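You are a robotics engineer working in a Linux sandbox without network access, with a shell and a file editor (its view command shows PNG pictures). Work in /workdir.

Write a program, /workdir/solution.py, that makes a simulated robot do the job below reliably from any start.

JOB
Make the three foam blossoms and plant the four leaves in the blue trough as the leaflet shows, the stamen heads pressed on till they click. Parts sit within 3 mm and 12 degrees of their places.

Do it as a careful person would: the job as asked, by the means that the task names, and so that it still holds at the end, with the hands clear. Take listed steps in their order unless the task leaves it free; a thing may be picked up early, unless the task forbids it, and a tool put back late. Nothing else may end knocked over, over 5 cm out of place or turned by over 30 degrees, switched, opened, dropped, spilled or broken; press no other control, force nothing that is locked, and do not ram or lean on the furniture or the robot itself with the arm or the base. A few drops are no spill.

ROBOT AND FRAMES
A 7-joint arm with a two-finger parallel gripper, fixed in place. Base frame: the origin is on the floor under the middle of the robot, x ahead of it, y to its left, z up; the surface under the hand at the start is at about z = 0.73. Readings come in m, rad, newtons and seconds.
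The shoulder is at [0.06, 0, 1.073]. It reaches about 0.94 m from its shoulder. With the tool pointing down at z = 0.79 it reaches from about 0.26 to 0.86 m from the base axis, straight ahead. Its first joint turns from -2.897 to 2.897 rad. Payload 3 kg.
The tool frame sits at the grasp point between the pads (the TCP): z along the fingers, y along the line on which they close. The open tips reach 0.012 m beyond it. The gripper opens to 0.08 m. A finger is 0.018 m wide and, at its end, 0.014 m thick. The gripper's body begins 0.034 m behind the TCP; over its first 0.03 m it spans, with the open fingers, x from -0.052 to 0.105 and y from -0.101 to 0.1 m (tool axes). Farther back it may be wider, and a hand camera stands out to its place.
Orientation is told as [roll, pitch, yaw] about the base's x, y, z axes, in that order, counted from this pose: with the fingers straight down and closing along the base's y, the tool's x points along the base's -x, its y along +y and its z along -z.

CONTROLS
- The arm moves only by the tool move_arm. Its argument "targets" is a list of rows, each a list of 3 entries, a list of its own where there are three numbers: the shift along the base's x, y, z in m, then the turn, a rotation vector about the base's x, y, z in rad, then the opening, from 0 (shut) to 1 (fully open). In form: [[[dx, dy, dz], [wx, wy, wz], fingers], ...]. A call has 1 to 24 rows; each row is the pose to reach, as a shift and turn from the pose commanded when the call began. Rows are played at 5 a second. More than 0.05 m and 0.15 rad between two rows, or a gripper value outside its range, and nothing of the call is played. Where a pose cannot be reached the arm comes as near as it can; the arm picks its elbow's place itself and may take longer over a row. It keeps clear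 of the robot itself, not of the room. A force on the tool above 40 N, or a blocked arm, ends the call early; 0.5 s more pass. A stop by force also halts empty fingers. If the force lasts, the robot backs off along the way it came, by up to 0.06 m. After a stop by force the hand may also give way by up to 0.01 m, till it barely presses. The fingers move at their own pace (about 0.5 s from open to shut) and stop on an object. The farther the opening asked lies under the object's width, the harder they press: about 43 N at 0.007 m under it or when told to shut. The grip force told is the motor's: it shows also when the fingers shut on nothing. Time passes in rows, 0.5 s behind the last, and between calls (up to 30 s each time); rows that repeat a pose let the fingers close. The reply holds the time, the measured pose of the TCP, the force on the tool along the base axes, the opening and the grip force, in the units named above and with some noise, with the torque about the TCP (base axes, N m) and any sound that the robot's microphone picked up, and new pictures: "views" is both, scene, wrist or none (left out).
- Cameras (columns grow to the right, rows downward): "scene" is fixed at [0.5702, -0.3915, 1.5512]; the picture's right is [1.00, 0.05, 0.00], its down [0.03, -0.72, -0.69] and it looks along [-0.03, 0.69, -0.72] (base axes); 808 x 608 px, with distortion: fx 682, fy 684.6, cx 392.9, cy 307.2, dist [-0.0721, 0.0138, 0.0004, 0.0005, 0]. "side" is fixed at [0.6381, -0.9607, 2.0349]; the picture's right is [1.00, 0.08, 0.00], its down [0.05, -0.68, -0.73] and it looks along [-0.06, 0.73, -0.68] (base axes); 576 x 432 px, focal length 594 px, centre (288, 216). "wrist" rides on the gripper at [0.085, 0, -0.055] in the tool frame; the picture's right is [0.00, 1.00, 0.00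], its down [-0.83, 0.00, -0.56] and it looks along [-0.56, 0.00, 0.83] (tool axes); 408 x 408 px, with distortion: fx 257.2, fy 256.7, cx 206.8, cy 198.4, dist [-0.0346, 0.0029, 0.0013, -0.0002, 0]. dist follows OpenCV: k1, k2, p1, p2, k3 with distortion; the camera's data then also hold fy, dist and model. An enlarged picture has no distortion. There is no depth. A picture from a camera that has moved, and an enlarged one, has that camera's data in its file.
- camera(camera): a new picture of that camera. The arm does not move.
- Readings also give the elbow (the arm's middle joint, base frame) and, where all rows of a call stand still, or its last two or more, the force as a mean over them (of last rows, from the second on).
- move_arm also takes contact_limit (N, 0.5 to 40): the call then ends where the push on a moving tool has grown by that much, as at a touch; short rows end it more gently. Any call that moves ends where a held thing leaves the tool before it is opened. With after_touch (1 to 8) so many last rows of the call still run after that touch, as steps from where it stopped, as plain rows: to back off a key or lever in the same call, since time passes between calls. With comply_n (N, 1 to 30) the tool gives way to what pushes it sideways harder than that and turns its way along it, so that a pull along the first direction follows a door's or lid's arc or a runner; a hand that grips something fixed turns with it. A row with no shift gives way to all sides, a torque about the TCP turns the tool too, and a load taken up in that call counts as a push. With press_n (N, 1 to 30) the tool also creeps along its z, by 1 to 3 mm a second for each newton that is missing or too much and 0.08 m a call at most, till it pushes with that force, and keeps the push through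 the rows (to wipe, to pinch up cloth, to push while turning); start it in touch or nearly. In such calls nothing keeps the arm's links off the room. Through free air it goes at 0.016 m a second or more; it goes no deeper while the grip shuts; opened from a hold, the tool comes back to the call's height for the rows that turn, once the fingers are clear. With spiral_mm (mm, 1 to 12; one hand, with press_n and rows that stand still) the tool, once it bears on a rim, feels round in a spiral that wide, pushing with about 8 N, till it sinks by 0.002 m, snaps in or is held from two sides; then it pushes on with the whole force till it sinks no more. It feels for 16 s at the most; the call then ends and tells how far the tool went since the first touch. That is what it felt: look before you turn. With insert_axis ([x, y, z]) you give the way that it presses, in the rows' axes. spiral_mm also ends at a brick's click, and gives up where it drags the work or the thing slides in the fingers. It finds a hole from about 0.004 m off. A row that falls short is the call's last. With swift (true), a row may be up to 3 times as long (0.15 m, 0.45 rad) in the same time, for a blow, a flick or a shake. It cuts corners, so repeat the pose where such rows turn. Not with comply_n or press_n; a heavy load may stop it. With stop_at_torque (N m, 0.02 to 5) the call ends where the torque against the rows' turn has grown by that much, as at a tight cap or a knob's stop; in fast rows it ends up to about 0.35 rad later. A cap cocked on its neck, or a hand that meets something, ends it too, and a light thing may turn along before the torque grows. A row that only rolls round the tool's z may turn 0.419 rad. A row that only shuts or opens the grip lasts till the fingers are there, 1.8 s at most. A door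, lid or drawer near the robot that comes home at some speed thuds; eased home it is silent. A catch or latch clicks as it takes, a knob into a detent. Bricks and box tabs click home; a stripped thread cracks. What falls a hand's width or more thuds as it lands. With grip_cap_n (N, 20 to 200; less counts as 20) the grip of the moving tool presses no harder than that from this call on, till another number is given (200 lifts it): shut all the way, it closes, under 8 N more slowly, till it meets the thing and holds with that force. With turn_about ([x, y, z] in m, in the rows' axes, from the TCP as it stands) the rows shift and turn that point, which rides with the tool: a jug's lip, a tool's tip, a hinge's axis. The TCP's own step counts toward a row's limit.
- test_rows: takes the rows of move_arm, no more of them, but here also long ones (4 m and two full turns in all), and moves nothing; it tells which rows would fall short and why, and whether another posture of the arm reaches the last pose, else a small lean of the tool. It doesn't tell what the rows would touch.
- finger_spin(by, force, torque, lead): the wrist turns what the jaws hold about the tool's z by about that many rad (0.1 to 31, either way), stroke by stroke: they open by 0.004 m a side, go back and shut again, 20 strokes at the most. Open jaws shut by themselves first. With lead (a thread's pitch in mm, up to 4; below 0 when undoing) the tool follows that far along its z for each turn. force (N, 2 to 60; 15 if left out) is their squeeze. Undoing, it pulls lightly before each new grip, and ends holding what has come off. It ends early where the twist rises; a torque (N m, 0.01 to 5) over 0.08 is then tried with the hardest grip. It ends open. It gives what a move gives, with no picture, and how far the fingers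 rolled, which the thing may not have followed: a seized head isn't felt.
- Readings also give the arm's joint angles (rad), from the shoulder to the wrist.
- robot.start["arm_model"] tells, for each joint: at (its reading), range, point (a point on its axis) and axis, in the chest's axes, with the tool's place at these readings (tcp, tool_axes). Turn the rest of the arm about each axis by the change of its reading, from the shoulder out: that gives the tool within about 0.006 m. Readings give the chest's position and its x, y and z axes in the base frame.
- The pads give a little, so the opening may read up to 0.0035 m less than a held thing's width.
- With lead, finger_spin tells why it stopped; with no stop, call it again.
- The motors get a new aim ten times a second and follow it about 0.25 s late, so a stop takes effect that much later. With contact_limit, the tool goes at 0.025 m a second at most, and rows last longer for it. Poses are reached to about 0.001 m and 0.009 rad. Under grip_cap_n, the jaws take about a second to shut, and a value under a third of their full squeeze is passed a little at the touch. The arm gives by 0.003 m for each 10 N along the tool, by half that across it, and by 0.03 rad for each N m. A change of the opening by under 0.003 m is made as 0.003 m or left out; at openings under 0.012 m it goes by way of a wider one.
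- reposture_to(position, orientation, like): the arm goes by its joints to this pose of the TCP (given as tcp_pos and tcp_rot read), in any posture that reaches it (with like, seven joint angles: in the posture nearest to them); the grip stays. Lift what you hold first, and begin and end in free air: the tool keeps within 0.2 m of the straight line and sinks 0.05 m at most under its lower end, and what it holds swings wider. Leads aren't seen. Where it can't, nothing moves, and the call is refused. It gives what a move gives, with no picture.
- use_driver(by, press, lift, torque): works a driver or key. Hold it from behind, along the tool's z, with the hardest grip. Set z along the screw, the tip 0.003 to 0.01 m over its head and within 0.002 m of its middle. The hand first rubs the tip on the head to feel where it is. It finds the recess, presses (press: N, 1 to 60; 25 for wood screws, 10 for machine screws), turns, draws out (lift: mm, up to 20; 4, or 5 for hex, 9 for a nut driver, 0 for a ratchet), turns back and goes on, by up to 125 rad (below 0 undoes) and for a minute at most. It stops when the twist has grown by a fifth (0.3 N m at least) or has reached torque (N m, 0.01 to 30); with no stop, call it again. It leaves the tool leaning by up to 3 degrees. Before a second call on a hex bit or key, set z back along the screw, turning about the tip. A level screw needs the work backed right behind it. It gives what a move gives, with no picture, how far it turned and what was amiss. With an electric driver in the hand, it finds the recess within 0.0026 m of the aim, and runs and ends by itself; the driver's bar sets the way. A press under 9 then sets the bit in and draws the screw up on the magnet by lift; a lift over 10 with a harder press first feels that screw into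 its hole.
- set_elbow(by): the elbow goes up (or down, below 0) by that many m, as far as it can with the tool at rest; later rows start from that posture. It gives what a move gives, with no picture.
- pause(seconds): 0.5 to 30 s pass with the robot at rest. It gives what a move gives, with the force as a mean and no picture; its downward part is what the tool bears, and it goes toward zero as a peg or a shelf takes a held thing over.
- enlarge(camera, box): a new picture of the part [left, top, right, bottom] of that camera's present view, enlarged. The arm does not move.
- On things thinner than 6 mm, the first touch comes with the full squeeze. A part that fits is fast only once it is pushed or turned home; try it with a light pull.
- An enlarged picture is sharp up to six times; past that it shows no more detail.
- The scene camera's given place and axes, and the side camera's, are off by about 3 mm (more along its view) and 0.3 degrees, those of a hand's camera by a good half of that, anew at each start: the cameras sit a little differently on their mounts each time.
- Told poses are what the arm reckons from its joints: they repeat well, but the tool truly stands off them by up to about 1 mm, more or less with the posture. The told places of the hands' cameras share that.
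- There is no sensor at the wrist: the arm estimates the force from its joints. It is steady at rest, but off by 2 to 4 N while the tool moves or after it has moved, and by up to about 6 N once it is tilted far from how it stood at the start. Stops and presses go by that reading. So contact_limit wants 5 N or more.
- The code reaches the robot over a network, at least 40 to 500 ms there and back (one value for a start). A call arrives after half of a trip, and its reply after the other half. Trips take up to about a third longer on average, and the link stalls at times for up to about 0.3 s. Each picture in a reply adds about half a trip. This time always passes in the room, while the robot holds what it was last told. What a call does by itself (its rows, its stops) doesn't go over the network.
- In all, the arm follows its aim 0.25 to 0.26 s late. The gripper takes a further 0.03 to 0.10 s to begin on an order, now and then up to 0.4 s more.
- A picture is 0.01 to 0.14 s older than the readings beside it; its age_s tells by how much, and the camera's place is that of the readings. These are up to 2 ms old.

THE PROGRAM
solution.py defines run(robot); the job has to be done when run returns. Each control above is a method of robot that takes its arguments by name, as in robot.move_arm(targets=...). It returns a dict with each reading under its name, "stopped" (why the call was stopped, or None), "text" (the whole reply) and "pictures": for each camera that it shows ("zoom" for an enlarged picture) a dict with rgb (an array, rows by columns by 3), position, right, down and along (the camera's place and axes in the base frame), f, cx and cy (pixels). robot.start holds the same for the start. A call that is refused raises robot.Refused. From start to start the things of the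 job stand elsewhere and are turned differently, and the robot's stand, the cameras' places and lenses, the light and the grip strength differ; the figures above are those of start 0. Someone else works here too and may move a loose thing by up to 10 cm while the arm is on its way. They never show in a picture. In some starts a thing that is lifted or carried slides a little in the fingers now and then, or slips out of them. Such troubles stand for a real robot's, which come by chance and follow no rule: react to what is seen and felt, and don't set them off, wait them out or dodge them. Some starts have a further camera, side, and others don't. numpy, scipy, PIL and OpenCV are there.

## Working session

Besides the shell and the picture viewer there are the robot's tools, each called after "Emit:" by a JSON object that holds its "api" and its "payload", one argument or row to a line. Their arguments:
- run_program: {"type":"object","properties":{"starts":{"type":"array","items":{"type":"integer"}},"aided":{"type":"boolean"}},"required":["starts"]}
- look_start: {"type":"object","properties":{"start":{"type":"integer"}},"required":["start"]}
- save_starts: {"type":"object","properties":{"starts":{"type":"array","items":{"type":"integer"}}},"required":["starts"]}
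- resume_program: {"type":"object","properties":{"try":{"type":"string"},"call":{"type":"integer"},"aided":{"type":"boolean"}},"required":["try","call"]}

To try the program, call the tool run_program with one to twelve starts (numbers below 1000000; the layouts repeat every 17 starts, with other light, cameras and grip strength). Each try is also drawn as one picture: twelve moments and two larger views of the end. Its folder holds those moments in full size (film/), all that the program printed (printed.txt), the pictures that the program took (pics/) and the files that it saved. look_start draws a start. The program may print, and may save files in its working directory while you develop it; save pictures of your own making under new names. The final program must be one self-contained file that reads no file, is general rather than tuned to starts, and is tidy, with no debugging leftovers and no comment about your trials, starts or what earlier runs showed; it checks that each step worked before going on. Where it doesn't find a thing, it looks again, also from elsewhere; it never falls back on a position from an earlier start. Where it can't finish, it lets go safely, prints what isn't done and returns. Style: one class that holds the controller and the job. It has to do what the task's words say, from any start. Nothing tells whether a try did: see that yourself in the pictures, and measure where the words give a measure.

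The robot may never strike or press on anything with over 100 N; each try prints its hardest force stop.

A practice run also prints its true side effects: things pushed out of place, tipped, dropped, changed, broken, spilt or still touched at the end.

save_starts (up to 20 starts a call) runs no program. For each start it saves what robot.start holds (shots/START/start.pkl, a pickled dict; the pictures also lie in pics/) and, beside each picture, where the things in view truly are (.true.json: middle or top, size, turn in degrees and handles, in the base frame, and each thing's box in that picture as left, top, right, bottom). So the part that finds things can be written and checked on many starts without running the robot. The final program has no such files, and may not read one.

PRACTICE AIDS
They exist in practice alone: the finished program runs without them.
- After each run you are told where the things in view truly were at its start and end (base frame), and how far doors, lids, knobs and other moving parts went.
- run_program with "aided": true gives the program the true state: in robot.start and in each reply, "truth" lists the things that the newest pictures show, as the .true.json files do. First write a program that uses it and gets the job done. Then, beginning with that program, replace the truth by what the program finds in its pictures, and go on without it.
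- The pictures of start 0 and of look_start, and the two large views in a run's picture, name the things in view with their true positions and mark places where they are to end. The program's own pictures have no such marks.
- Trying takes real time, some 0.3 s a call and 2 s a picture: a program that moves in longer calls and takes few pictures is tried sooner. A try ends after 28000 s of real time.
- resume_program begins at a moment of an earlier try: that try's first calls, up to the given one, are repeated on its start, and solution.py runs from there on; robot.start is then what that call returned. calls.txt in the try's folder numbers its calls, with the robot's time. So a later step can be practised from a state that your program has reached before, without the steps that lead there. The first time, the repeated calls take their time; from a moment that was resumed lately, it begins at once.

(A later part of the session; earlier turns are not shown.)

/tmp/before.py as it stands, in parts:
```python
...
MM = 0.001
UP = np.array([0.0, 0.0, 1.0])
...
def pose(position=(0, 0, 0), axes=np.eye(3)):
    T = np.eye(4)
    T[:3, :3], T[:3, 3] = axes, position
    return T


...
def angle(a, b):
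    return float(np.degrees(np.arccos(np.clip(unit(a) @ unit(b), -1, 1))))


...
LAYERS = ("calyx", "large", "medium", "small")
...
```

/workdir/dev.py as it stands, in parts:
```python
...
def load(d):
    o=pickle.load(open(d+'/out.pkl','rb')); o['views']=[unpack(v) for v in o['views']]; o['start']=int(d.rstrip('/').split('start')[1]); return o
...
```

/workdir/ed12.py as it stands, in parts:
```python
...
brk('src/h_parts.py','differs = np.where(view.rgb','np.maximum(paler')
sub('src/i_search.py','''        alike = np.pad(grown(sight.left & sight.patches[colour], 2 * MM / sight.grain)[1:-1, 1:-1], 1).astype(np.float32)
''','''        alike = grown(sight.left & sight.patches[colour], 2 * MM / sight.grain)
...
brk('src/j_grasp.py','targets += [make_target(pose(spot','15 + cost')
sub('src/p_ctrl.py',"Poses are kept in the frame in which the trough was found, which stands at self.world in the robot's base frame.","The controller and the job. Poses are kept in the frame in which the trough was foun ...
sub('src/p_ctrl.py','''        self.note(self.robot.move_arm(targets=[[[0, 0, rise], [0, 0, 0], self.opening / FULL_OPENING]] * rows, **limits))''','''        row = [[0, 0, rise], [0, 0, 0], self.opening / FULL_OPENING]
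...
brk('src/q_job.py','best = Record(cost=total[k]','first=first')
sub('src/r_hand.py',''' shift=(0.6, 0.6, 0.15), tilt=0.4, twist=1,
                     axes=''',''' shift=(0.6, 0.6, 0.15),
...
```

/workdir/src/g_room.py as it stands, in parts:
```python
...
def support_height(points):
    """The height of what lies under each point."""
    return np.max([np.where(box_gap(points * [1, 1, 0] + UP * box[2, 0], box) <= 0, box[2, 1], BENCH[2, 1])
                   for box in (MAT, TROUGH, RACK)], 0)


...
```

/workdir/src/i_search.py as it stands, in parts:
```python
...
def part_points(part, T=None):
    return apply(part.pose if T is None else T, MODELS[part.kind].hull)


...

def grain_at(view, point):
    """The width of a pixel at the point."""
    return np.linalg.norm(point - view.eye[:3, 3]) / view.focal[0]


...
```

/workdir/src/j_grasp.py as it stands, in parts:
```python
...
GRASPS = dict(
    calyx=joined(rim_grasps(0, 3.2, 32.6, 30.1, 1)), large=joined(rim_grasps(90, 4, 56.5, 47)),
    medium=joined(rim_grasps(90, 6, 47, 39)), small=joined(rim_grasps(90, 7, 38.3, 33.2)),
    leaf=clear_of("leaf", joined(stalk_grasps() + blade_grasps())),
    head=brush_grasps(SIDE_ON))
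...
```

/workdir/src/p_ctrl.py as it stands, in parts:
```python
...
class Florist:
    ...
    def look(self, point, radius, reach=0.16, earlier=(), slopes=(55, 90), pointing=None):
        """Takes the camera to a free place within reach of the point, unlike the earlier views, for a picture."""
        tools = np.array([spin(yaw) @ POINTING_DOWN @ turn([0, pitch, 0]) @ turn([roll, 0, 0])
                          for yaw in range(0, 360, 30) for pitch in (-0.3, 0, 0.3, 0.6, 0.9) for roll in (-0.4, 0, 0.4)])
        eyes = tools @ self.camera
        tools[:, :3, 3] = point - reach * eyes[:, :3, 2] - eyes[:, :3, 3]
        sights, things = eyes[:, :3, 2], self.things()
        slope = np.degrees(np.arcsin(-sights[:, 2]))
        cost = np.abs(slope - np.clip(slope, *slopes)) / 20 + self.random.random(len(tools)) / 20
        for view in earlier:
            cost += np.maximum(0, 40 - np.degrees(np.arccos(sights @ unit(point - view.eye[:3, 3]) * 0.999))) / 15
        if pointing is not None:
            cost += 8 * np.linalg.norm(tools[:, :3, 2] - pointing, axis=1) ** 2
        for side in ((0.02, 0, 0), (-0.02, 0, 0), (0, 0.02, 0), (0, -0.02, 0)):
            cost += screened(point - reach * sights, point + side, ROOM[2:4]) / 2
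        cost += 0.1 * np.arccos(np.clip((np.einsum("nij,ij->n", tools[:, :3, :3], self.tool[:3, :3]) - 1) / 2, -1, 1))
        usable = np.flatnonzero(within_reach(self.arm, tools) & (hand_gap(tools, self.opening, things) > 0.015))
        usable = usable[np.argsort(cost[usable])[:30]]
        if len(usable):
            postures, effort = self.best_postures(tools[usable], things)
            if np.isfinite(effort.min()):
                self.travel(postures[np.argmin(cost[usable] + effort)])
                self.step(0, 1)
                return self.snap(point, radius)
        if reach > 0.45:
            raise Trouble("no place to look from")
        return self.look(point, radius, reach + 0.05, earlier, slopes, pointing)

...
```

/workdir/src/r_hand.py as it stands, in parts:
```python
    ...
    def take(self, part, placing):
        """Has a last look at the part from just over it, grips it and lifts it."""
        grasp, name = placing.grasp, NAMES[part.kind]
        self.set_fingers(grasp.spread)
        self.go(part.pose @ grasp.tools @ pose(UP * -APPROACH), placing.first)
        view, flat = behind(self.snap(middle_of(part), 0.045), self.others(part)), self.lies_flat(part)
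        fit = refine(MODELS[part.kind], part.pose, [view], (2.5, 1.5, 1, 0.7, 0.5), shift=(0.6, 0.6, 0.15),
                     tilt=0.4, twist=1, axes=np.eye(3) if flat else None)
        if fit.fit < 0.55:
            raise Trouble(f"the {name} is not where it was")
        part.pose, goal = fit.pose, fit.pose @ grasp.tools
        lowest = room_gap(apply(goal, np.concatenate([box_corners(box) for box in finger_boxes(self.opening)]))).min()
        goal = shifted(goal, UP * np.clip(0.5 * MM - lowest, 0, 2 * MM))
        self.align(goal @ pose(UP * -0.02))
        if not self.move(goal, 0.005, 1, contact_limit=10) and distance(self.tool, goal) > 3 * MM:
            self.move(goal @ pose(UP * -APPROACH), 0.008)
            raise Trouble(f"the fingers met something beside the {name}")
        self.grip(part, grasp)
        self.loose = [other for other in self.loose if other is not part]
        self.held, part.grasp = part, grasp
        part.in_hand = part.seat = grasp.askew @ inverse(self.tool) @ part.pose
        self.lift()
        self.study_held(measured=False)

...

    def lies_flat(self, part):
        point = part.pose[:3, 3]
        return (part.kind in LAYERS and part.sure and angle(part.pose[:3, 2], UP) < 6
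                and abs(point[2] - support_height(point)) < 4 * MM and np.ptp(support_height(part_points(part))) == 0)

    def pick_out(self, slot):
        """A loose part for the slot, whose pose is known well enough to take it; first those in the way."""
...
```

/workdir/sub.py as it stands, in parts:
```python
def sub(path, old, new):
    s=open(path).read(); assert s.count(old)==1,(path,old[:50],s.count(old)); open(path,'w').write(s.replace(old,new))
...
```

```bash
cd /workdir; cat > ed13.py <<'P'
from sub import *
sub('src/p_ctrl.py','''for yaw in range(0, 360, 30) for pitch in (-0.3, 0, 0.3, 0.6, 0.9) for roll in (-0.4, 0, 0.4)])''','''for yaw in range(0, 360, 30) for pitch in (-0.3, 0, 0.3, 0.6, 0.9)
                          for roll in (-0.4, 0, 0.4)])''')
sub('src/r_hand.py','''    def lies_flat(self, part):
        point = part.pose[:3, 3]
        return (part.kind in LAYERS and part.sure and angle(part.pose[:3, 2], UP) < 6
                and abs(point[2] - support_height(point)) < 4 * MM and np.ptp(support_height(part_points(part))) == 0)

''','')
s=open('src/r_hand.py').read().replace('self.lies_flat(','lies_flat('); open('src/r_hand.py','w').write(s)
sub('src/i_search.py','''def grain_at(view, point):''','''def lies_flat(part):
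    point = part.pose[:3, 3]
    return (part.kind in LAYERS and part.sure and angle(part.pose[:3, 2], UP) < 6
            and abs(point[2] - support_height(point)) < 4 * MM and np.ptp(support_height(part_points(part))) == 0)


def grain_at(view, point):''')
P
python3 ed13.py; grep -c '.\{121,\}' src/*.py | grep -v ':0'; export OMP_NUM_THREADS=1 OPENBLAS_NUM_THREADS=1; cat src/[a-z]_*.py > /tmp/final.py; cd /tmp; time python3 -c "import final; print({k:len(v.cost) for k,v in final.GRASPS.items()})"; cd /workdir; cat src_043/[a-z]_*.py > /tmp/old.py; cd /tmp;  python3 -c "import old; print({k:len(v.cost) for k,v in old.GRASPS.items()})"; cd /workdir; sh b.sh; cat t1.py
```

```text
{'calyx': 840, 'large': 840, 'medium': 840, 'small': 840, 'leaf': 13502, 'head': 9972}
{'calyx': 840, 'large': 840, 'medium': 840, 'small': 840, 'leaf': 13502, 'head': 9972}
def run(robot):
    f=fresh(robot); f.find_trough(); f.survey(); carry_on(f)
real	0m2.063s
user	0m1.807s
sys	0m0.101s
```

Emit:
{"api": "run_program", "payload": {
  "starts": [68,69,70,76,78,79,80,82,83,84],
  "aided": false
}}

```text
start 68: the program ran to its end; ended at 2553 s after 1808 calls; force stops 0; side effects: none; picture: runs/044_start68/film.png
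truly, at the start (base frame, m): calyx middle [0.358, 0.471, 0.742], turned -120.0 degrees; large petal layer middle [0.419, 0.75, 0.742], turned -120.0 degrees; medium petal layer middle [0.287, 0.539, 0.743], turned 120.0 degrees; small petal layer middle [0.478, 0.445, 0.744], turned -141.0 degrees; calyx middle [0.43, 0.472, 0.742], turned 124.0 degrees; large petal layer middle [0.295, 0.694, 0.742], turned 26.0 degrees; medium petal layer middle [0.392, 0.619, 0.743], turned -11.0 degrees; small petal layer middle [0.52, 0.397, 0.744], turned 140.0 degrees; calyx middle [0.583, 0.597, 0.742], turned 15.0 degrees; large petal layer middle [0.332, 0.806, 0.736], turned -136.0 degrees; medium petal layer middle [0.459, 0.667, 0.743], turned -138.0 degrees; small petal layer middle [0.585, 0.33, 0.744], turned 55.0 degrees; leaf pick middle [0.596, 0.127, 0.744], turned -65.0 degrees; leaf pick middle [0.783, 0.033, 0.745], turned 45.0 degrees; leaf pick middle [0.636, 0.105, 0.749], turned -119.0 degrees; leaf pick middle [0.838, 0.341, 0.751], turned 64.0 degrees
truly, at the end (base frame, m): calyx middle [0.692, 0.386, 0.812], turned 172.0 degrees; large petal layer middle [0.559, 0.519, 0.824], turned -115.0 degrees; medium petal layer middle [0.694, 0.386, 0.832], turned 65.0 degrees; small petal layer middle [0.559, 0.519, 0.84], turned -116.0 degrees; calyx middle [0.626, 0.455, 0.83], turned 98.0 degrees; large petal layer middle [0.627, 0.452, 0.842], turned -45.0 degrees; medium petal layer middle [0.627, 0.453, 0.85], turned -9.0 degrees; small petal layer middle [0.626, 0.453, 0.858], turned 86.0 degrees; calyx middle [0.561, 0.519, 0.812], turned -46.0 degrees; large petal layer middle [0.693, 0.384, 0.824], turned -118.0 degrees; medium petal layer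 middle [0.559, 0.519, 0.832], turned -149.0 degrees; small petal layer middle [0.694, 0.386, 0.84], turned 29.0 degrees; leaf pick middle [0.476, 0.508, 0.779], turned 172.0 degrees; leaf pick middle [0.608, 0.362, 0.779], turned -121.0 degrees; leaf pick middle [0.683, 0.302, 0.779], turned -79.0 degrees; leaf pick middle [0.536, 0.435, 0.779], turned -150.0 degrees
planted 19

start 69: the program ran to its end; ended at 1765 s after 1389 calls; force stops 0; side effects: none; picture: runs/044_start69/film.png
truly, at the start (base frame, m): calyx middle [0.326, 0.41, 0.742], turned 12.0 degrees; large petal layer middle [0.19, 0.544, 0.742], turned -45.0 degrees; medium petal layer middle [0.24, 0.477, 0.743], turned -63.0 degrees; small petal layer middle [0.367, 0.335, 0.744], turned 9.0 degrees; calyx middle [0.424, 0.537, 0.742], turned -71.0 degrees; large petal layer middle [0.174, 0.669, 0.736], turned 41.0 degrees; medium petal layer middle [0.321, 0.549, 0.743], turned -11.0 degrees; small petal layer middle [0.432, 0.289, 0.744], turned -2.0 degrees; calyx middle [0.649, 0.378, 0.742], turned -117.0 degrees; large petal layer middle [0.263, 0.754, 0.736], turned 100.0 degrees; medium petal layer middle [0.418, 0.654, 0.743], turned -35.0 degrees; small petal layer middle [0.512, 0.24, 0.744], turned -44.0 degrees; leaf pick middle [0.697, 0.246, 0.744], turned -74.0 degrees; leaf pick middle [0.741, -0.04, 0.745], turned 78.0 degrees; leaf pick middle [0.614, 0.02, 0.748], turned 43.0 degrees; leaf pick middle [0.861, 0.256, 0.751], turned 141.0 degrees
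truly, at the end (base frame, m): calyx middle [0.623, 0.318, 0.812], turned -46.0 degrees; large petal layer middle [0.488, 0.452, 0.824], turned -116.0 degrees; medium petal layer middle [0.623, 0.318, 0.832], turned -79.0 degrees; small petal layer middle [0.489, 0.454, 0.84], turned 36.0 degrees; calyx middle [0.555, 0.384, 0.83], turned -117.0 degrees; large petal layer middle [0.624, 0.318, 0.824], turned -47.0 degrees; medium petal layer middle [0.49, 0.453, 0.832], turned -8.0 degrees; small petal layer middle [0.557, 0.385, 0.858], turned -42.0 degrees; calyx middle [0.49, 0.452, 0.812], turned -45.0 degrees; large petal layer middle [0.556, 0.387, 0.842], turned 28.0 degrees; medium petal layer middle [0.557, 0.385, 0.85], turned -86.0 degrees; small petal layer middle [0.623, 0.318, 0.84], turned -37.0 degrees; leaf pick middle [0.612, 0.236, 0.779], turned -79.0 degrees; leaf pick middle [0.405, 0.441, 0.779], turned 172.0 degrees; leaf pick middle [0.538, 0.295, 0.779], turned -119.0 degrees; leaf pick middle [0.465, 0.368, 0.779], turned -150.0 degrees
planted 19

start 70: the program ran to its end; ended at 2003 s after 1502 calls; force stops 0; side effects: none; picture: runs/044_start70/film.png
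truly, at the start (base frame, m): calyx middle [0.141, 0.491, 0.742], turned -98.0 degrees; large petal layer middle [-0.016, 0.648, 0.742], turned -25.0 degrees; medium petal layer middle [0.02, 0.553, 0.743], turned 109.0 degrees; small petal layer middle [0.191, 0.459, 0.744], turned -27.0 degrees; calyx middle [0.425, 0.583, 0.742], turned 131.0 degrees; large petal layer middle [0.039, 0.77, 0.738], turned -48.0 degrees; medium petal layer middle [0.222, 0.721, 0.743], turned 74.0 degrees; small petal layer middle [0.255, 0.395, 0.744], turned -2.0 degrees; calyx middle [0.361, 0.595, 0.742], turned 29.0 degrees; large petal layer middle [0.102, 0.836, 0.737], turned -132.0 degrees; medium petal layer middle [0.249, 0.803, 0.737], turned 50.0 degrees; small petal layer middle [0.317, 0.36, 0.744], turned 47.0 degrees; leaf pick middle [0.514, 0.292, 0.751], turned 64.0 degrees; leaf pick middle [0.712, 0.247, 0.746], turned -9.0 degrees; leaf pick middle [0.654, 0.338, 0.751], turned 5.0 degrees; leaf pick middle [0.622, 0.41, 0.749], turned -132.0 degrees
truly, at the end (base frame, m): calyx middle [0.445, 0.423, 0.812], turned -117.0 degrees; large petal layer middle [0.313, 0.559, 0.824], turned -47.0 degrees; medium petal layer middle [0.379, 0.493, 0.85], turned 63.0 degrees; small petal layer middle [0.313, 0.559, 0.84], turned -45.0 degrees; calyx middle [0.377, 0.493, 0.83], turned 169.0 degrees; large petal layer middle [0.38, 0.492, 0.842], turned -46.0 degrees; medium petal layer middle [0.313, 0.561, 0.832], turned 65.0 degrees; small petal layer middle [0.447, 0.424, 0.84], turned -45.0 degrees; calyx middle [0.313, 0.56, 0.812], turned 26.0 degrees; large petal layer middle [0.447, 0.424, 0.824], turned -45.0 degrees; medium petal layer middle [0.447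, 0.424, 0.832], turned -81.0 degrees; small petal layer middle [0.38, 0.493, 0.858], turned 27.0 degrees; leaf pick middle [0.436, 0.342, 0.779], turned -78.0 degrees; leaf pick middle [0.229, 0.547, 0.779], turned 172.0 degrees; leaf pick middle [0.289, 0.474, 0.779], turned -149.0 degrees; leaf pick middle [0.361, 0.402, 0.779], turned -120.0 degrees
planted 19

start 76: the program ran to its end; ended at 1661 s after 1403 calls; force stops 0; side effects: none; picture: runs/044_start76/film.png
truly, at the start (base frame, m): calyx middle [0.413, 0.521, 0.742], turned -43.0 degrees; large petal layer middle [0.139, 0.629, 0.736], turned 160.0 degrees; medium petal layer middle [0.227, 0.391, 0.738], turned 37.0 degrees; small petal layer middle [0.338, 0.378, 0.744], turned -28.0 degrees; calyx middle [0.372, 0.477, 0.742], turned -160.0 degrees; large petal layer middle [0.213, 0.571, 0.742], turned 77.0 degrees; medium petal layer middle [0.321, 0.549, 0.743], turned -11.0 degrees; small petal layer middle [0.437, 0.323, 0.744], turned 0.0 degrees; calyx middle [0.479, 0.579, 0.742], turned -9.0 degrees; large petal layer middle [0.311, 0.741, 0.741], turned -27.0 degrees; medium petal layer middle [0.388, 0.616, 0.743], turned 14.0 degrees; small petal layer middle [0.51, 0.225, 0.744], turned 151.0 degrees; leaf pick middle [0.764, -0.045, 0.745], turned 20.0 degrees; leaf pick middle [0.796, 0.264, 0.735], turned -118.0 degrees; leaf pick middle [0.647, 0.036, 0.751], turned -31.0 degrees; leaf pick middle [0.851, 0.195, 0.751], turned 15.0 degrees
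truly, at the end (base frame, m): calyx middle [0.49, 0.452, 0.812], turned -47.0 degrees; large petal layer middle [0.555, 0.388, 0.842], turned 100.0 degrees; medium petal layer middle [0.624, 0.32, 0.832], turned -8.0 degrees; small petal layer middle [0.624, 0.318, 0.84], turned -46.0 degrees; calyx middle [0.555, 0.386, 0.83], turned 172.0 degrees; large petal layer middle [0.49, 0.454, 0.824], turned 29.0 degrees; medium petal layer middle [0.556, 0.386, 0.85], turned -79.0 degrees; small petal layer middle [0.49, 0.454, 0.84], turned 26.0 degrees; calyx middle [0.625, 0.32, 0.812], turned 27.0 degrees; large petal layer middle [0.624, 0.318, 0.824], turned -45.0 degrees; medium petal layer middle [0.49, 0.453, 0.832], turned -9.0 degrees; small petal layer middle [0.555, 0.386, 0.858], turned 172.0 degrees; leaf pick middle [0.406, 0.441, 0.779], turned 172.0 degrees; leaf pick middle [0.538, 0.296, 0.779], turned -120.0 degrees; leaf pick middle [0.613, 0.236, 0.779], turned -79.0 degrees; leaf pick middle [0.465, 0.368, 0.779], turned -150.0 degrees
planted 19

start 78: the program ran to its end; ended at 2302 s after 1582 calls; force stops 0; side effects: none; picture: runs/044_start78/film.png
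truly, at the start (base frame, m): calyx middle [0.398, 0.467, 0.742], turned 59.0 degrees; large petal layer middle [0.239, 0.639, 0.742], turned 174.0 degrees; medium petal layer middle [0.332, 0.505, 0.743], turned -60.0 degrees; small petal layer middle [0.439, 0.423, 0.744], turned -27.0 degrees; calyx middle [0.58, 0.6, 0.742], turned -135.0 degrees; large petal layer middle [0.281, 0.723, 0.738], turned -147.0 degrees; medium petal layer middle [0.392, 0.619, 0.743], turned -11.0 degrees; small petal layer middle [0.512, 0.394, 0.744], turned 69.0 degrees; calyx middle [0.489, 0.614, 0.742], turned -116.0 degrees; large petal layer middle [0.325, 0.803, 0.736], turned 113.0 degrees; medium petal layer middle [0.459, 0.687, 0.743], turned 14.0 degrees; small petal layer middle [0.577, 0.349, 0.744], turned -8.0 degrees; leaf pick middle [0.635, 0.174, 0.736], turned -166.0 degrees; leaf pick middle [0.735, 0.014, 0.745], turned -55.0 degrees; leaf pick middle [0.836, 0.347, 0.751], turned -131.0 degrees; leaf pick middle [0.857, 0.309, 0.751], turned -133.0 degrees
truly, at the end (base frame, m): calyx middle [0.628, 0.458, 0.83], turned 27.0 degrees; large petal layer middle [0.693, 0.392, 0.824], turned 101.0 degrees; medium petal layer middle [0.695, 0.389, 0.832], turned -80.0 degrees; small petal layer middle [0.695, 0.389, 0.84], turned -45.0 degrees; calyx middle [0.693, 0.391, 0.812], turned 172.0 degrees; large petal layer middle [0.559, 0.525, 0.824], turned 172.0 degrees; medium petal layer middle [0.628, 0.457, 0.85], turned -8.0 degrees; small petal layer middle [0.56, 0.526, 0.84], turned 97.0 degrees; calyx middle [0.559, 0.525, 0.812], turned 172.0 degrees; large petal layer middle [0.627, 0.459, 0.842], turned 98.0 degrees; medium petal layer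 middle [0.561, 0.525, 0.832], turned -9.0 degrees; small petal layer middle [0.628, 0.458, 0.858], turned 27.0 degrees; leaf pick middle [0.682, 0.307, 0.779], turned -81.0 degrees; leaf pick middle [0.609, 0.367, 0.779], turned -120.0 degrees; leaf pick middle [0.477, 0.514, 0.779], turned 170.0 degrees; leaf pick middle [0.537, 0.44, 0.779], turned -150.0 degrees
planted 19

start 79: the program ran to its end; ended at 1821 s after 1461 calls; force stops 0; side effects: none; picture: runs/044_start79/film.png
truly, at the start (base frame, m): calyx middle [0.284, 0.415, 0.742], turned -112.0 degrees; large petal layer middle [0.147, 0.574, 0.742], turned -67.0 degrees; medium petal layer middle [0.23, 0.454, 0.743], turned 56.0 degrees; small petal layer middle [0.352, 0.335, 0.744], turned -24.0 degrees; calyx middle [0.496, 0.552, 0.742], turned -82.0 degrees; large petal layer middle [0.257, 0.612, 0.742], turned -20.0 degrees; medium petal layer middle [0.34, 0.551, 0.743], turned 139.0 degrees; small petal layer middle [0.432, 0.289, 0.744], turned -2.0 degrees; calyx middle [0.561, 0.495, 0.742], turned 39.0 degrees; large petal layer middle [0.279, 0.73, 0.737], turned 133.0 degrees; medium petal layer middle [0.382, 0.686, 0.743], turned -63.0 degrees; small petal layer middle [0.495, 0.226, 0.744], turned 23.0 degrees; leaf pick middle [0.659, 0.054, 0.751], turned 71.0 degrees; leaf pick middle [0.663, -0.061, 0.745], turned -99.0 degrees; leaf pick middle [0.904, 0.24, 0.751], turned 92.0 degrees; leaf pick middle [0.828, 0.316, 0.745], turned 180.0 degrees
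truly, at the end (base frame, m): calyx middle [0.622, 0.318, 0.812], turned -117.0 degrees; large petal layer middle [0.556, 0.385, 0.842], turned -119.0 degrees; medium petal layer middle [0.557, 0.386, 0.85], turned -10.0 degrees; small petal layer middle [0.623, 0.318, 0.84], turned -113.0 degrees; calyx middle [0.555, 0.385, 0.83], turned -125.0 degrees; large petal layer middle [0.625, 0.319, 0.824], turned -43.0 degrees; medium petal layer middle [0.488, 0.455, 0.832], turned 136.0 degrees; small petal layer middle [0.489, 0.454, 0.84], turned 27.0 degrees; calyx middle [0.49, 0.452, 0.812], turned -44.0 degrees; large petal layer middle [0.489, 0.455, 0.824], turned 96.0 degrees; medium petal layer middle [0.624, 0.318, 0.832], turned -79.0 degrees; small petal layer middle [0.557, 0.387, 0.858], turned 27.0 degrees; leaf pick middle [0.612, 0.236, 0.779], turned -81.0 degrees; leaf pick middle [0.406, 0.443, 0.779], turned 170.0 degrees; leaf pick middle [0.465, 0.368, 0.779], turned -150.0 degrees; leaf pick middle [0.538, 0.296, 0.779], turned -120.0 degrees
planted 19

start 80: the program ran to its end; ended at 2193 s after 1432 calls; force stops 0; side effects: none; picture: runs/044_start80/film.png
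truly, at the start (base frame, m): calyx middle [0.135, 0.528, 0.742], turned -45.0 degrees; large petal layer middle [0.009, 0.779, 0.736], turned -48.0 degrees; medium petal layer middle [0.036, 0.566, 0.743], turned 22.0 degrees; small petal layer middle [0.181, 0.567, 0.744], turned 112.0 degrees; calyx middle [0.391, 0.613, 0.742], turned -54.0 degrees; large petal layer middle [0.081, 0.718, 0.742], turned -20.0 degrees; medium petal layer middle [0.085, 0.471, 0.739], turned 90.0 degrees; small petal layer middle [0.238, 0.451, 0.744], turned 32.0 degrees; calyx middle [0.429, 0.573, 0.742], turned -148.0 degrees; large petal layer middle [-0.016, 0.66, 0.742], turned 3.0 degrees; medium petal layer middle [0.117, 0.613, 0.743], turned -137.0 degrees; small petal layer middle [0.335, 0.34, 0.744], turned 178.0 degrees; leaf pick middle [0.655, 0.333, 0.751], turned 123.0 degrees; leaf pick middle [0.414, 0.244, 0.743], turned 159.0 degrees; leaf pick middle [0.545, 0.381, 0.746], turned -91.0 degrees; leaf pick middle [0.634, 0.155, 0.745], turned -120.0 degrees
truly, at the end (base frame, m): calyx middle [0.446, 0.424, 0.812], turned -115.0 degrees; large petal layer middle [0.38, 0.492, 0.842], turned -46.0 degrees; medium petal layer middle [0.38, 0.493, 0.85], turned -8.0 degrees; small petal layer middle [0.312, 0.561, 0.84], turned 100.0 degrees; calyx middle [0.313, 0.56, 0.812], turned 28.0 degrees; large petal layer middle [0.447, 0.425, 0.824], turned -44.0 degrees; medium petal layer middle [0.448, 0.425, 0.832], turned -8.0 degrees; small petal layer middle [0.38, 0.493, 0.858], turned 29.0 degrees; calyx middle [0.379, 0.492, 0.83], turned -117.0 degrees; large petal layer middle [0.314, 0.559, 0.824], turned -46.0 degrees; medium petal layer middle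 [0.311, 0.559, 0.832], turned -153.0 degrees; small petal layer middle [0.445, 0.425, 0.84], turned 172.0 degrees; leaf pick middle [0.288, 0.475, 0.779], turned -150.0 degrees; leaf pick middle [0.362, 0.402, 0.779], turned -120.0 degrees; leaf pick middle [0.435, 0.342, 0.779], turned -81.0 degrees; leaf pick middle [0.229, 0.548, 0.779], turned 172.0 degrees
planted 19

start 82: the program ran to its end; ended at 1183 s after 895 calls; force stops 0; side effects: blossom calyx is still touched; blossom calyx is still touched; picture: runs/044_start82/film.png
truly, at the start (base frame, m): calyx middle [0.395, 0.458, 0.742], turned 144.0 degrees; large petal layer middle [0.255, 0.557, 0.742], turned -66.0 degrees; medium petal layer middle [0.314, 0.383, 0.739], turned 44.0 degrees; small petal layer middle [0.403, 0.388, 0.744], turned -27.0 degrees; calyx middle [0.419, 0.541, 0.742], turned -86.0 degrees; large petal layer middle [0.293, 0.647, 0.742], turned -20.0 degrees; medium petal layer middle [0.439, 0.669, 0.743], turned 80.0 degrees; small petal layer middle [0.494, 0.329, 0.744], turned 34.0 degrees; calyx middle [0.652, 0.486, 0.742], turned 152.0 degrees; large petal layer middle [0.343, 0.728, 0.742], turned 89.0 degrees; medium petal layer middle [0.226, 0.459, 0.738], turned -107.0 degrees; small petal layer middle [0.531, 0.261, 0.744], turned 23.0 degrees; leaf pick middle [0.563, 0.093, 0.745], turned -145.0 degrees; leaf pick middle [0.689, 0.201, 0.758], turned -45.0 degrees; leaf pick middle [0.864, 0.245, 0.751], turned -123.0 degrees; leaf pick middle [0.845, 0.317, 0.741], turned 120.0 degrees
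truly, at the end (base frame, m): calyx middle [0.456, 0.306, 0.985], turned 174.0 degrees; large petal layer middle [0.255, 0.557, 0.742], turned -66.0 degrees; medium petal layer middle [0.314, 0.383, 0.739], turned 44.0 degrees; small petal layer middle [0.403, 0.388, 0.744], turned -27.0 degrees; calyx middle [0.47, 0.285, 0.983], turned 0.0 degrees; large petal layer middle [0.293, 0.647, 0.742], turned -20.0 degrees; medium petal layer middle [0.439, 0.669, 0.743], turned 80.0 degrees; small petal layer middle [0.494, 0.329, 0.744], turned 34.0 degrees; calyx middle [0.521, 0.487, 0.812], turned 101.0 degrees; large petal layer middle [0.343, 0.728, 0.742], turned 89.0 degrees; medium petal layer middle [0.226, 0.458, 0.738], turned -107.0 degrees; small petal layer middle [0.53, 0.261, 0.744], turned 23.0 degrees; leaf pick middle [0.573, 0.328, 0.779], turned -119.0 degrees; leaf pick middle [0.438, 0.471, 0.779], turned 176.0 degrees; leaf pick middle [0.499, 0.4, 0.779], turned -149.0 degrees; leaf pick middle [0.646, 0.27, 0.78], turned -82.0 degrees
GAVE UP no calyx was found
planted 5

start 83: the program crashed; ended at 9 s after 8 calls; force stops 0; side effects: none; picture: runs/044_start83/film.png
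truly, at the start (base frame, m): calyx middle [0.018, 0.606, 0.742], turned 171.0 degrees; large petal layer middle [-0.185, 0.478, 0.742], turned -163.0 degrees; medium petal layer middle [-0.162, 0.387, 0.738], turned 57.0 degrees; small petal layer middle [0.101, 0.488, 0.744], turned 59.0 degrees; calyx middle [0.008, 0.552, 0.742], turned 25.0 degrees; large petal layer middle [-0.209, 0.605, 0.739], turned -167.0 degrees; medium petal layer middle [0.047, 0.383, 0.737], turned -39.0 degrees; small petal layer middle [0.192, 0.489, 0.744], turned 47.0 degrees; calyx middle [0.126, 0.688, 0.742], turned -11.0 degrees; large petal layer middle [-0.189, 0.693, 0.742], turned 70.0 degrees; medium petal layer middle [-0.084, 0.714, 0.743], turned -106.0 degrees; small petal layer middle [0.27, 0.505, 0.744], turned 6.0 degrees; leaf pick middle [0.577, 0.434, 0.751], turned 71.0 degrees; leaf pick middle [0.502, 0.401, 0.746], turned 29.0 degrees; leaf pick middle [0.417, 0.658, 0.745], turned 40.0 degrees; leaf pick middle [0.574, 0.655, 0.751], turned 20.0 degrees
truly, at the end (base frame, m): calyx middle [0.018, 0.606, 0.742], turned 171.0 degrees; large petal layer middle [-0.185, 0.478, 0.742], turned -163.0 degrees; medium petal layer middle [-0.162, 0.387, 0.738], turned 57.0 degrees; small petal layer middle [0.101, 0.488, 0.744], turned 59.0 degrees; calyx middle [0.008, 0.552, 0.742], turned 25.0 degrees; large petal layer middle [-0.209, 0.605, 0.739], turned -167.0 degrees; medium petal layer middle [0.047, 0.383, 0.737], turned -39.0 degrees; small petal layer middle [0.192, 0.489, 0.744], turned 47.0 degrees; calyx middle [0.126, 0.688, 0.742], turned -11.0 degrees; large petal layer middle [-0.189, 0.693, 0.742], turned 70.0 degrees; medium petal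 layer middle [-0.084, 0.714, 0.743], turned -106.0 degrees; small petal layer middle [0.27, 0.505, 0.744], turned 6.0 degrees; leaf pick middle [0.577, 0.434, 0.751], turned 71.0 degrees; leaf pick middle [0.502, 0.401, 0.746], turned 29.0 degrees; leaf pick middle [0.417, 0.658, 0.745], turned 40.0 degrees; leaf pick middle [0.574, 0.655, 0.751], turned 20.0 degrees
Traceback (most recent call last):
  File "solution.py", line 1489, in travel
    free = self.swing(step)
  File "solution.py", line 1502, in swing
    self.note(self.robot.reposture_to(position=list(goal[:3, 3]), orientation=list(angles), like=list(posture)))
              ~~~~~~~~~~~~~~~~~~~~~~~^^^^^^^^^^^^^^^^^^^^^^^^^^^^^^^^^^^^^^^^^^^^^^^^^^^^^^^^^^^^^^^^^^^^^^^^^^
  File "solution.py", line 2265, in call
    try: r=getattr(s.r,name)(**k)
           ~~~~~~~~~~~~~~~~~^^^^^
Refused: it found no way there; nothing moved

During handling of the above exception, another exception occurred:

Traceback (most recent call last):
  File "solution.py", line 2287, in run
    f=fresh(robot); f.find_trough(); f.survey(); carry_on(f)
                    ~~~~~~~~~~~~~^^
  File "solution.py", line 1614, in find_trough
    if best.fit > 0.5 and self.measure_trough(levelled(best.pose, SOIL_HEIGHT)):
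                          ~~~~~~~~~~~~~~~~~~~^^^^^^^^^^^^^^^^^^^^^^^^^^^^^^^^^^
  File "solution.py", line 1623, in measure_trough
    views = [self.look(UP * 0.02, 0.15, 0.3, pointing=-UP)]
             ~~~~~~~~~^^^^^^^^^^^^^^^^^^^^^^^^^^^^^^^^^^^^
  File "solution.py", line 2213, in new
    try: r=old(self,*a,**k)
           ~~~^^^^^^^^^^^^^
  File "solution.py", line 1600, in look
    self.travel(postures[np.argmin(cost[usable] + effort)])
    ~~~~~~~~~~~^^^^^^^^^^^^^^^^^^^^^^^^^^^^^^^^^^^^^^^^^^^^
  File "solution.py", line 2213, in new
    try: r=old(self,*a,**k)
           ~~~^^^^^^^^^^^^^
  File "solution.py", line 1492, in travel
    free = all(self.move(tool, leeway=0.06) for tool in tools)
  File "solution.py", line 1492, in <genexpr>
    free = all(self.move(tool, leeway=0.06) for tool in tools)
               ~~~~~~~~~^^^^^^^^^^^^^^^^^^^
  File "solution.py", line 1413, in move
    raise Trouble("a pose is out of reach")
<run_path>.Trouble: a pose is out of reach

start 84: the program ran to its end; ended at 1708 s after 1406 calls; force stops 0; side effects: none; picture: runs/044_start84/film.png
truly, at the start (base frame, m): calyx middle [0.349, 0.468, 0.742], turned 81.0 degrees; large petal layer middle [0.2, 0.485, 0.742], turned 137.0 degrees; medium petal layer middle [0.326, 0.686, 0.743], turned -30.0 degrees; small petal layer middle [0.334, 0.355, 0.744], turned -162.0 degrees; calyx middle [0.401, 0.53, 0.742], turned 1.0 degrees; large petal layer middle [0.137, 0.53, 0.742], turned 140.0 degrees; medium petal layer middle [0.138, 0.417, 0.739], turned 89.0 degrees; small petal layer middle [0.416, 0.261, 0.744], turned 88.0 degrees; calyx middle [0.636, 0.335, 0.742], turned 102.0 degrees; large petal layer middle [0.171, 0.652, 0.736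], turned 23.0 degrees; medium petal layer middle [0.405, 0.644, 0.738], turned -154.0 degrees; small petal layer middle [0.482, 0.217, 0.744], turned -94.0 degrees; leaf pick middle [0.544, 0.092, 0.743], turned 152.0 degrees; leaf pick middle [0.644, -0.044, 0.745], turned 163.0 degrees; leaf pick middle [0.676, 0.224, 0.743], turned 144.0 degrees; leaf pick middle [0.789, 0.198, 0.751], turned -11.0 degrees
truly, at the end (base frame, m): calyx middle [0.522, 0.352, 0.83], turned 29.0 degrees; large petal layer middle [0.453, 0.42, 0.824], turned 98.0 degrees; medium petal layer middle [0.521, 0.35, 0.85], turned -79.0 degrees; small petal layer middle [0.453, 0.418, 0.84], turned -113.0 degrees; calyx middle [0.588, 0.282, 0.812], turned -42.0 degrees; large petal layer middle [0.52, 0.353, 0.842], turned 100.0 degrees; medium petal layer middle [0.589, 0.284, 0.832], turned -7.0 degrees; small petal layer middle [0.587, 0.285, 0.84], turned 99.0 degrees; calyx middle [0.452, 0.419, 0.812], turned 168.0 degrees; large petal layer middle [0.589, 0.283, 0.824], turned -44.0 degrees; medium petal layer middle [0.452, 0.417, 0.832], turned -154.0 degrees; small petal layer middle [0.519, 0.351, 0.858], turned 171.0 degrees; leaf pick middle [0.503, 0.26, 0.779], turned -120.0 degrees; leaf pick middle [0.37, 0.407, 0.779], turned 171.0 degrees; leaf pick middle [0.575, 0.2, 0.779], turned -83.0 degrees; leaf pick middle [0.43, 0.333, 0.779], turned -150.0 degrees
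planted 19
```

```bash
cd /workdir; sh ev.sh 044_start68 044_start69 044_start78 044_start79 044_start82; cat runs/044_start83/log.txt | cut -c1-260; cat runs/044_start83/calls.txt
```

```text
044_start68 V le4#102:Rr,Rr,Ss,Hh= le3#256:Ss,Hh= le2#336:Ss,Ss,(bad 1.0 a6.4/155)Hh= le1#479:Ss,(bad 0.8 a4.6/88)Hh=.... + + +... + la2#752:H[is not in the fi],H[is not in the fi],Hh= la3#839:Rhmhmh=... me1#915:Hh[is not in the fi],= + me3#993:H[is not in the fi],H[is not in the fi],Hh=.0.8/0/4.. sm1#1098:Hh=2.2/0/2 sm2#1128:H^h[is not in the fi],H^[is not in the fi],H^Th(bad 5.5 a5.9/3)<tamp>(bad 6.3 a0.4/1)<tamp>(bad 7.1 a0.1/1),(bad 7.2 a0.1/1)<tamp>(bad 7.3 a0.4/1)<tamp>(bad 7.4 a0.4/1)Rr.,=0.2/0/10 +..0.2/0/10. he1#1478:R^r,Rr,Hh=2.3/2/0!P + he3#1663:Rr,Hh=!P.1.2/6/6<5.5>.... END 19 #1808 t
044_start69 V + le3#143:Ssms,Hh= le2#238:Rr,Ss,Hs,Hh= le1#404:Ss,(bad 1.0 a4.6/91)Hh=.... + + +... + la2#696:Hhmhmh= +... + + +... sm1#933:Hhmhmh(bad 0.5 a0.3/9),=0.6/0/9 sm2#1012:H^h(bad 0.7 a0.4/14),(bad 0.4 a0.3/15)Rr.0.4/0/5,Hh= +.0.4/0/9.. he1#1178:H^h=2.1/2/0!P he2#1242:Hh=2.2/1/0!P he3#1305:Hh=2.1/1/0!P.... END 19 #1389 t
044_start78 V le4#101:[no way to take],Ss,(bad 0.9 a5.9/163)Hh= le3#199:[no way to take],[no way to take],Ss,Hh= le2#305:R[can't be made ou],S^s,Ss,(bad 2.0 a5.5/153)Ssmsms,(bad 1.7 a5.6/155)Hh= le1#568:Ss,(bad 0.5 a4.3/35)<-35.3>=1.1/5/4<-4.1>=.... ca1#684:Hh[is not in the fi],Hh= + +... + la2#906:H[the fingers met ],H[is not in the fi],Rhmhmh= +... + + +... + sm2#1241:R^h= +... + he2#1405:Rr,Hh=2.5/2/0!P he3#1502:Hh=2.2/2/0!P.... END 19 #1582 t
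044_start79 V le4#97:Ssmsmsmsmsms,Hh= le3#221:R^[is not in the fi],Ss,Hh= le2#337:R^r,Rr,Ssms,Ss,Hh= le1#561:Ss,(bad 0.7 a4.2/38)<38.6>=.<4.0>...0.5/8/1. + ca2#731:H^h=0.8/0/8 +..0.4/0/8. + + +... + + me3#1034:Hhmhmh=... + sm2#1142:H^h= sm3#1178:Hh=2.3/1/4... + he2#1279:Rr,Hh=!P he3#1371:Hh=2.6/1/0!P.... END 19 #1461 t
044_start82 V le4#96:Rr,Ss,(bad 1.0 a6.2/71)Hh= le3#233:Ss,Hh= le2#322:Rr,S*[is not in the fi],Ssms,Hh= +.... ca1#561:RhmhT(bad 0.3 a0.4/15),(bad 0.1 a0.9/15)Hh= ca2#683:H[is not in the fi]V,H[can't be made ou], GAVE UP no cal END 5 #895 t11
    REFUSED 2 reposture_to it found no way there; nothing moved from <function Counted.__getattr__.<locals>.call at 0x7f0fb401b240> to [ 1.0876 -0.2656  0.5911  2.187   0.2696  1.1299  1.5264] [-0.0328  0.4904  1.1241]
    REFUSED 7 reposture_to it found no way there; nothing moved from [-0.12  -1.524  0.984  2.086  1.33   2.068  0.852] to [ 1.2133  0.2578  0.2603  1.962  -0.0818  0.9317  1.5137] [0.1276 0.5993 0.9883]
  !! travel a pose is out of reach | #8 t9 tcp[-255.4 -120.5  353.8] ln6 w80.0 g0.0 F[-0.2  0.1 -1.9] 
1 0.2 s camera
2 3.6 s move_arm
3 5.6 s move_arm
4 7.0 s move_arm
5 8.0 s move_arm
6 8.9 s move_arm
```

```bash
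cd /workdir; export OMP_NUM_THREADS=1; python3 - <<'P'
import pickle,numpy as np
np.set_printoptions(precision=3,suppress=True,linewidth=150)
st=pickle.load(open('runs/044_start83/start.pkl','rb'))
print({k:v for k,v in st.items() if k in('tcp_pos','tcp_rot','joint angles','elbow')}); print(np.array(st['arm_model']['range']).T)
import glob
seen={}
for f in sorted(glob.glob('runs/0[34]*_start*/start.pkl')):
    s=int(f.split('start')[1].strip('/')); st=pickle.load(open(f,'rb'))
    if 'joint angles' in st and s not in seen: seen[s]=st
for s in sorted(seen,key=lambda s:(s%17,s)): print(s%17,s,np.array(seen[s]['tcp_pos']),np.array(seen[s]['joint angles']))
P
grep -h REFUSED runs/04[34]*/log.txt | cut -c1-250
```

```text
{'tcp_pos': [-0.1352, 0.3607, 1.0971], 'tcp_rot': [0.0, 0.0, 0.0], 'joint angles': [0.962, -0.789, 0.922, 2.412, 0.621, 1.328, 1.539], 'elbow': [-0.102, -0.117, 1.3311]}
[[-2.862 -1.728 -2.862  0.105 -2.862 -0.576 -3.648]
 [ 2.862  1.728  2.862  3.037  2.862  3.124  2.077]]
0 0 [0.291 0.411 1.048] [ 1.051 -0.201  0.007  2.358  0.002  0.984  1.058]
0 34 [ 0.437 -0.075  1.082] [-0.173 -0.513 -0.021  2.553 -0.012  1.101 -0.187]
0 51 [ 0.426 -0.065  1.019] [-0.159 -0.482 -0.016  2.697 -0.009  0.927 -0.168]
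0 68 [0.387 0.137 1.085] [ 0.456 -0.621 -0.052  2.623 -0.033  1.138  0.428]
1 1 [0.343 0.442 1.052] [ 1.002 -0.045  0.     2.175  0.     1.012  1.002]
1 35 [0.39  0.128 1.059] [ 0.438 -0.599 -0.063  2.676 -0.04   1.063  0.407]
1 52 [0.466 0.23  1.052] [ 0.51  -0.22   0.005  2.368  0.002  0.993  0.513]
1 69 [0.398 0.278 1.02 ] [ 0.679 -0.267  0.009  2.503  0.003  0.904  0.688]
2 36 [-0.004  0.438  1.094] [ 0.85  -0.483  0.777  2.354  0.361  1.169  1.419]
2 53 [0.411 0.078 1.075] [ 0.213 -0.597  0.005  2.635  0.007  1.1    0.218]
2 70 [0.061 0.435 1.091] [ 1.14  -0.386  0.394  2.393  0.162  1.114  1.435]
3 20 [0.379 0.303 1.016] [ 0.747 -0.253  0.012  2.501  0.003  0.894  0.757]
3 37 [0.52  0.076 1.054] [ 0.155 -0.22   0.009  2.365  0.002  0.998  0.162]
3 54 [ 0.413 -0.052  1.035] [-0.12  -0.555 -0.024  2.71  -0.016  0.986 -0.133]
4 21 [0.357 0.426 1.031] [ 0.953 -0.038  0.009  2.222  0.     0.958  0.962]
4 55 [ 0.514 -0.034  1.054] [-0.052 -0.255 -0.023  2.4   -0.007  0.997 -0.07 ]
5 22 [0.462 0.27  0.996] [ 0.59  -0.089  0.002  2.382  0.     0.848  0.592]
5 56 [0.192 0.393 1.079] [ 1.237 -0.414  0.009  2.478  0.005  1.075  1.239]
6 23 [0.116 0.429 1.029] [ 1.321 -0.297  0.117  2.506  0.042  0.93   1.408]
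6 57 [0.392 0.12  1.075] [ 0.412 -0.618 -0.058  2.648 -0.038  1.112  0.382]
7 24 [0.392 0.4   1.016] [ 0.876 -0.019  0.002  2.243  0.     0.918  0.878]
7 58 [0.315 0.463 1.081] [ 1.038 -0.065  0.028  2.119  0.002  1.087  1.065]
8 25 [0.204 0.411 1.056] [ 1.215 -0.319  0.019  2.454  0.007  1.005  1.229]
8 42 [0.205 0.378 1.008] [ 1.182 -0.347  0.023  2.615  0.01   0.876  1.196]
8 59 [0.211 0.365 1.022] [ 1.154 -0.405  0.024  2.625  0.01   0.922  1.168]
8 76 [0.437 0.21  1.061] [ 0.478 -0.337  0.028  2.457  0.01   1.023  0.497]
9 26 [0.162 0.48  1.093] [ 1.358 -0.185  0.003  2.224  0.     1.105  1.361]
9 60 [0.479 0.075 0.999] [ 0.176 -0.267  0.002  2.567  0.002  0.84   0.178]
10 27 [0.477 0.089 1.043] [ 0.206 -0.333  0.003  2.503  0.002  0.97   0.208]
10 78 [0.41  0.356 1.089] [ 0.794 -0.159  0.     2.204  0.     1.094  0.794]
11 28 [0.303 0.441 1.005] [ 1.063 -0.052  0.007  2.314 -0.002  0.873  1.068]
11 62 [0.254 0.43  1.051] [ 1.14  -0.201  0.007  2.351  0.     0.993  1.148]
11 79 [0.213 0.324 1.041] [ 1.126 -0.56   0.002  2.698  0.002  1.004  1.127]
12 12 [0.084 0.509 1.077] [ 1.255 -0.12   0.262  2.187  0.035  1.07   1.497]
12 46 [0.34  0.445 1.063] [ 1.007 -0.056  0.002  2.159  0.     1.04   1.009]
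12 80 [0.388 0.135 1.076] [ 0.45  -0.616 -0.058  2.642 -0.035  1.114  0.424]
13 30 [0.343 0.322 1.092] [ 0.846 -0.377  0.003  2.41   0.002  1.107  0.85 ]
13 47 [0.394 0.283 1.044] [ 0.703 -0.298  0.     2.466  0.     0.974  0.703]
13 64 [0.417 0.247 1.044] [ 0.576 -0.307  0.028  2.478  0.01   0.97   0.597]
14 31 [0.18  0.435 0.998] [ 1.288 -0.19   0.014  2.489  0.003  0.845  1.3  ]
14 82 [ 0.537 -0.019  1.071] [-0.012 -0.206 -0.026  2.302 -0.005  1.047 -0.035]
15 32 [0.223 0.356 1.058] [ 1.122 -0.464  0.019  2.578  0.01   1.028  1.134]
15 66 [-0.161  0.458  1.034] [ 1.45  -0.086  0.56   2.253  0.059  0.962  1.976]
15 83 [-0.135  0.361  1.097] [ 0.962 -0.789  0.922  2.412  0.621  1.328  1.539]
16 16 [0.267 0.321 1.012] [ 0.984 -0.431  0.014  2.677  0.007  0.895  0.988]
16 33 [0.207 0.439 1.063] [ 1.234 -0.244  0.012  2.363  0.003  1.023  1.244]
16 50 [0.144 0.351 1.055] [ 1.309 -0.567  0.026  2.665  0.016  1.044  1.326]
16 84 [0.287 0.326 0.992] [ 0.948 -0.344  0.016  2.66   0.007  0.826  0.958]
    REFUSED 2 reposture_to it found no way there; nothing moved from <function Counted.__getattr__.<locals>.call at 0x7f0fb401b240> to [ 1.0876 -0.2656  0.5911  2.187   0.2696  1.1299  1.5264] [-0.0328  0.4904  1.1241]
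    REFUSED 7 reposture_to it found no way there; nothing moved from [-0.12  -1.524  0.984  2.086  1.33   2.068  0.852] to [ 1.2133  0.2578  0.2603  1.962  -0.0818  0.9317  1.5137] [0.1276 0.5993 0.9883]
```

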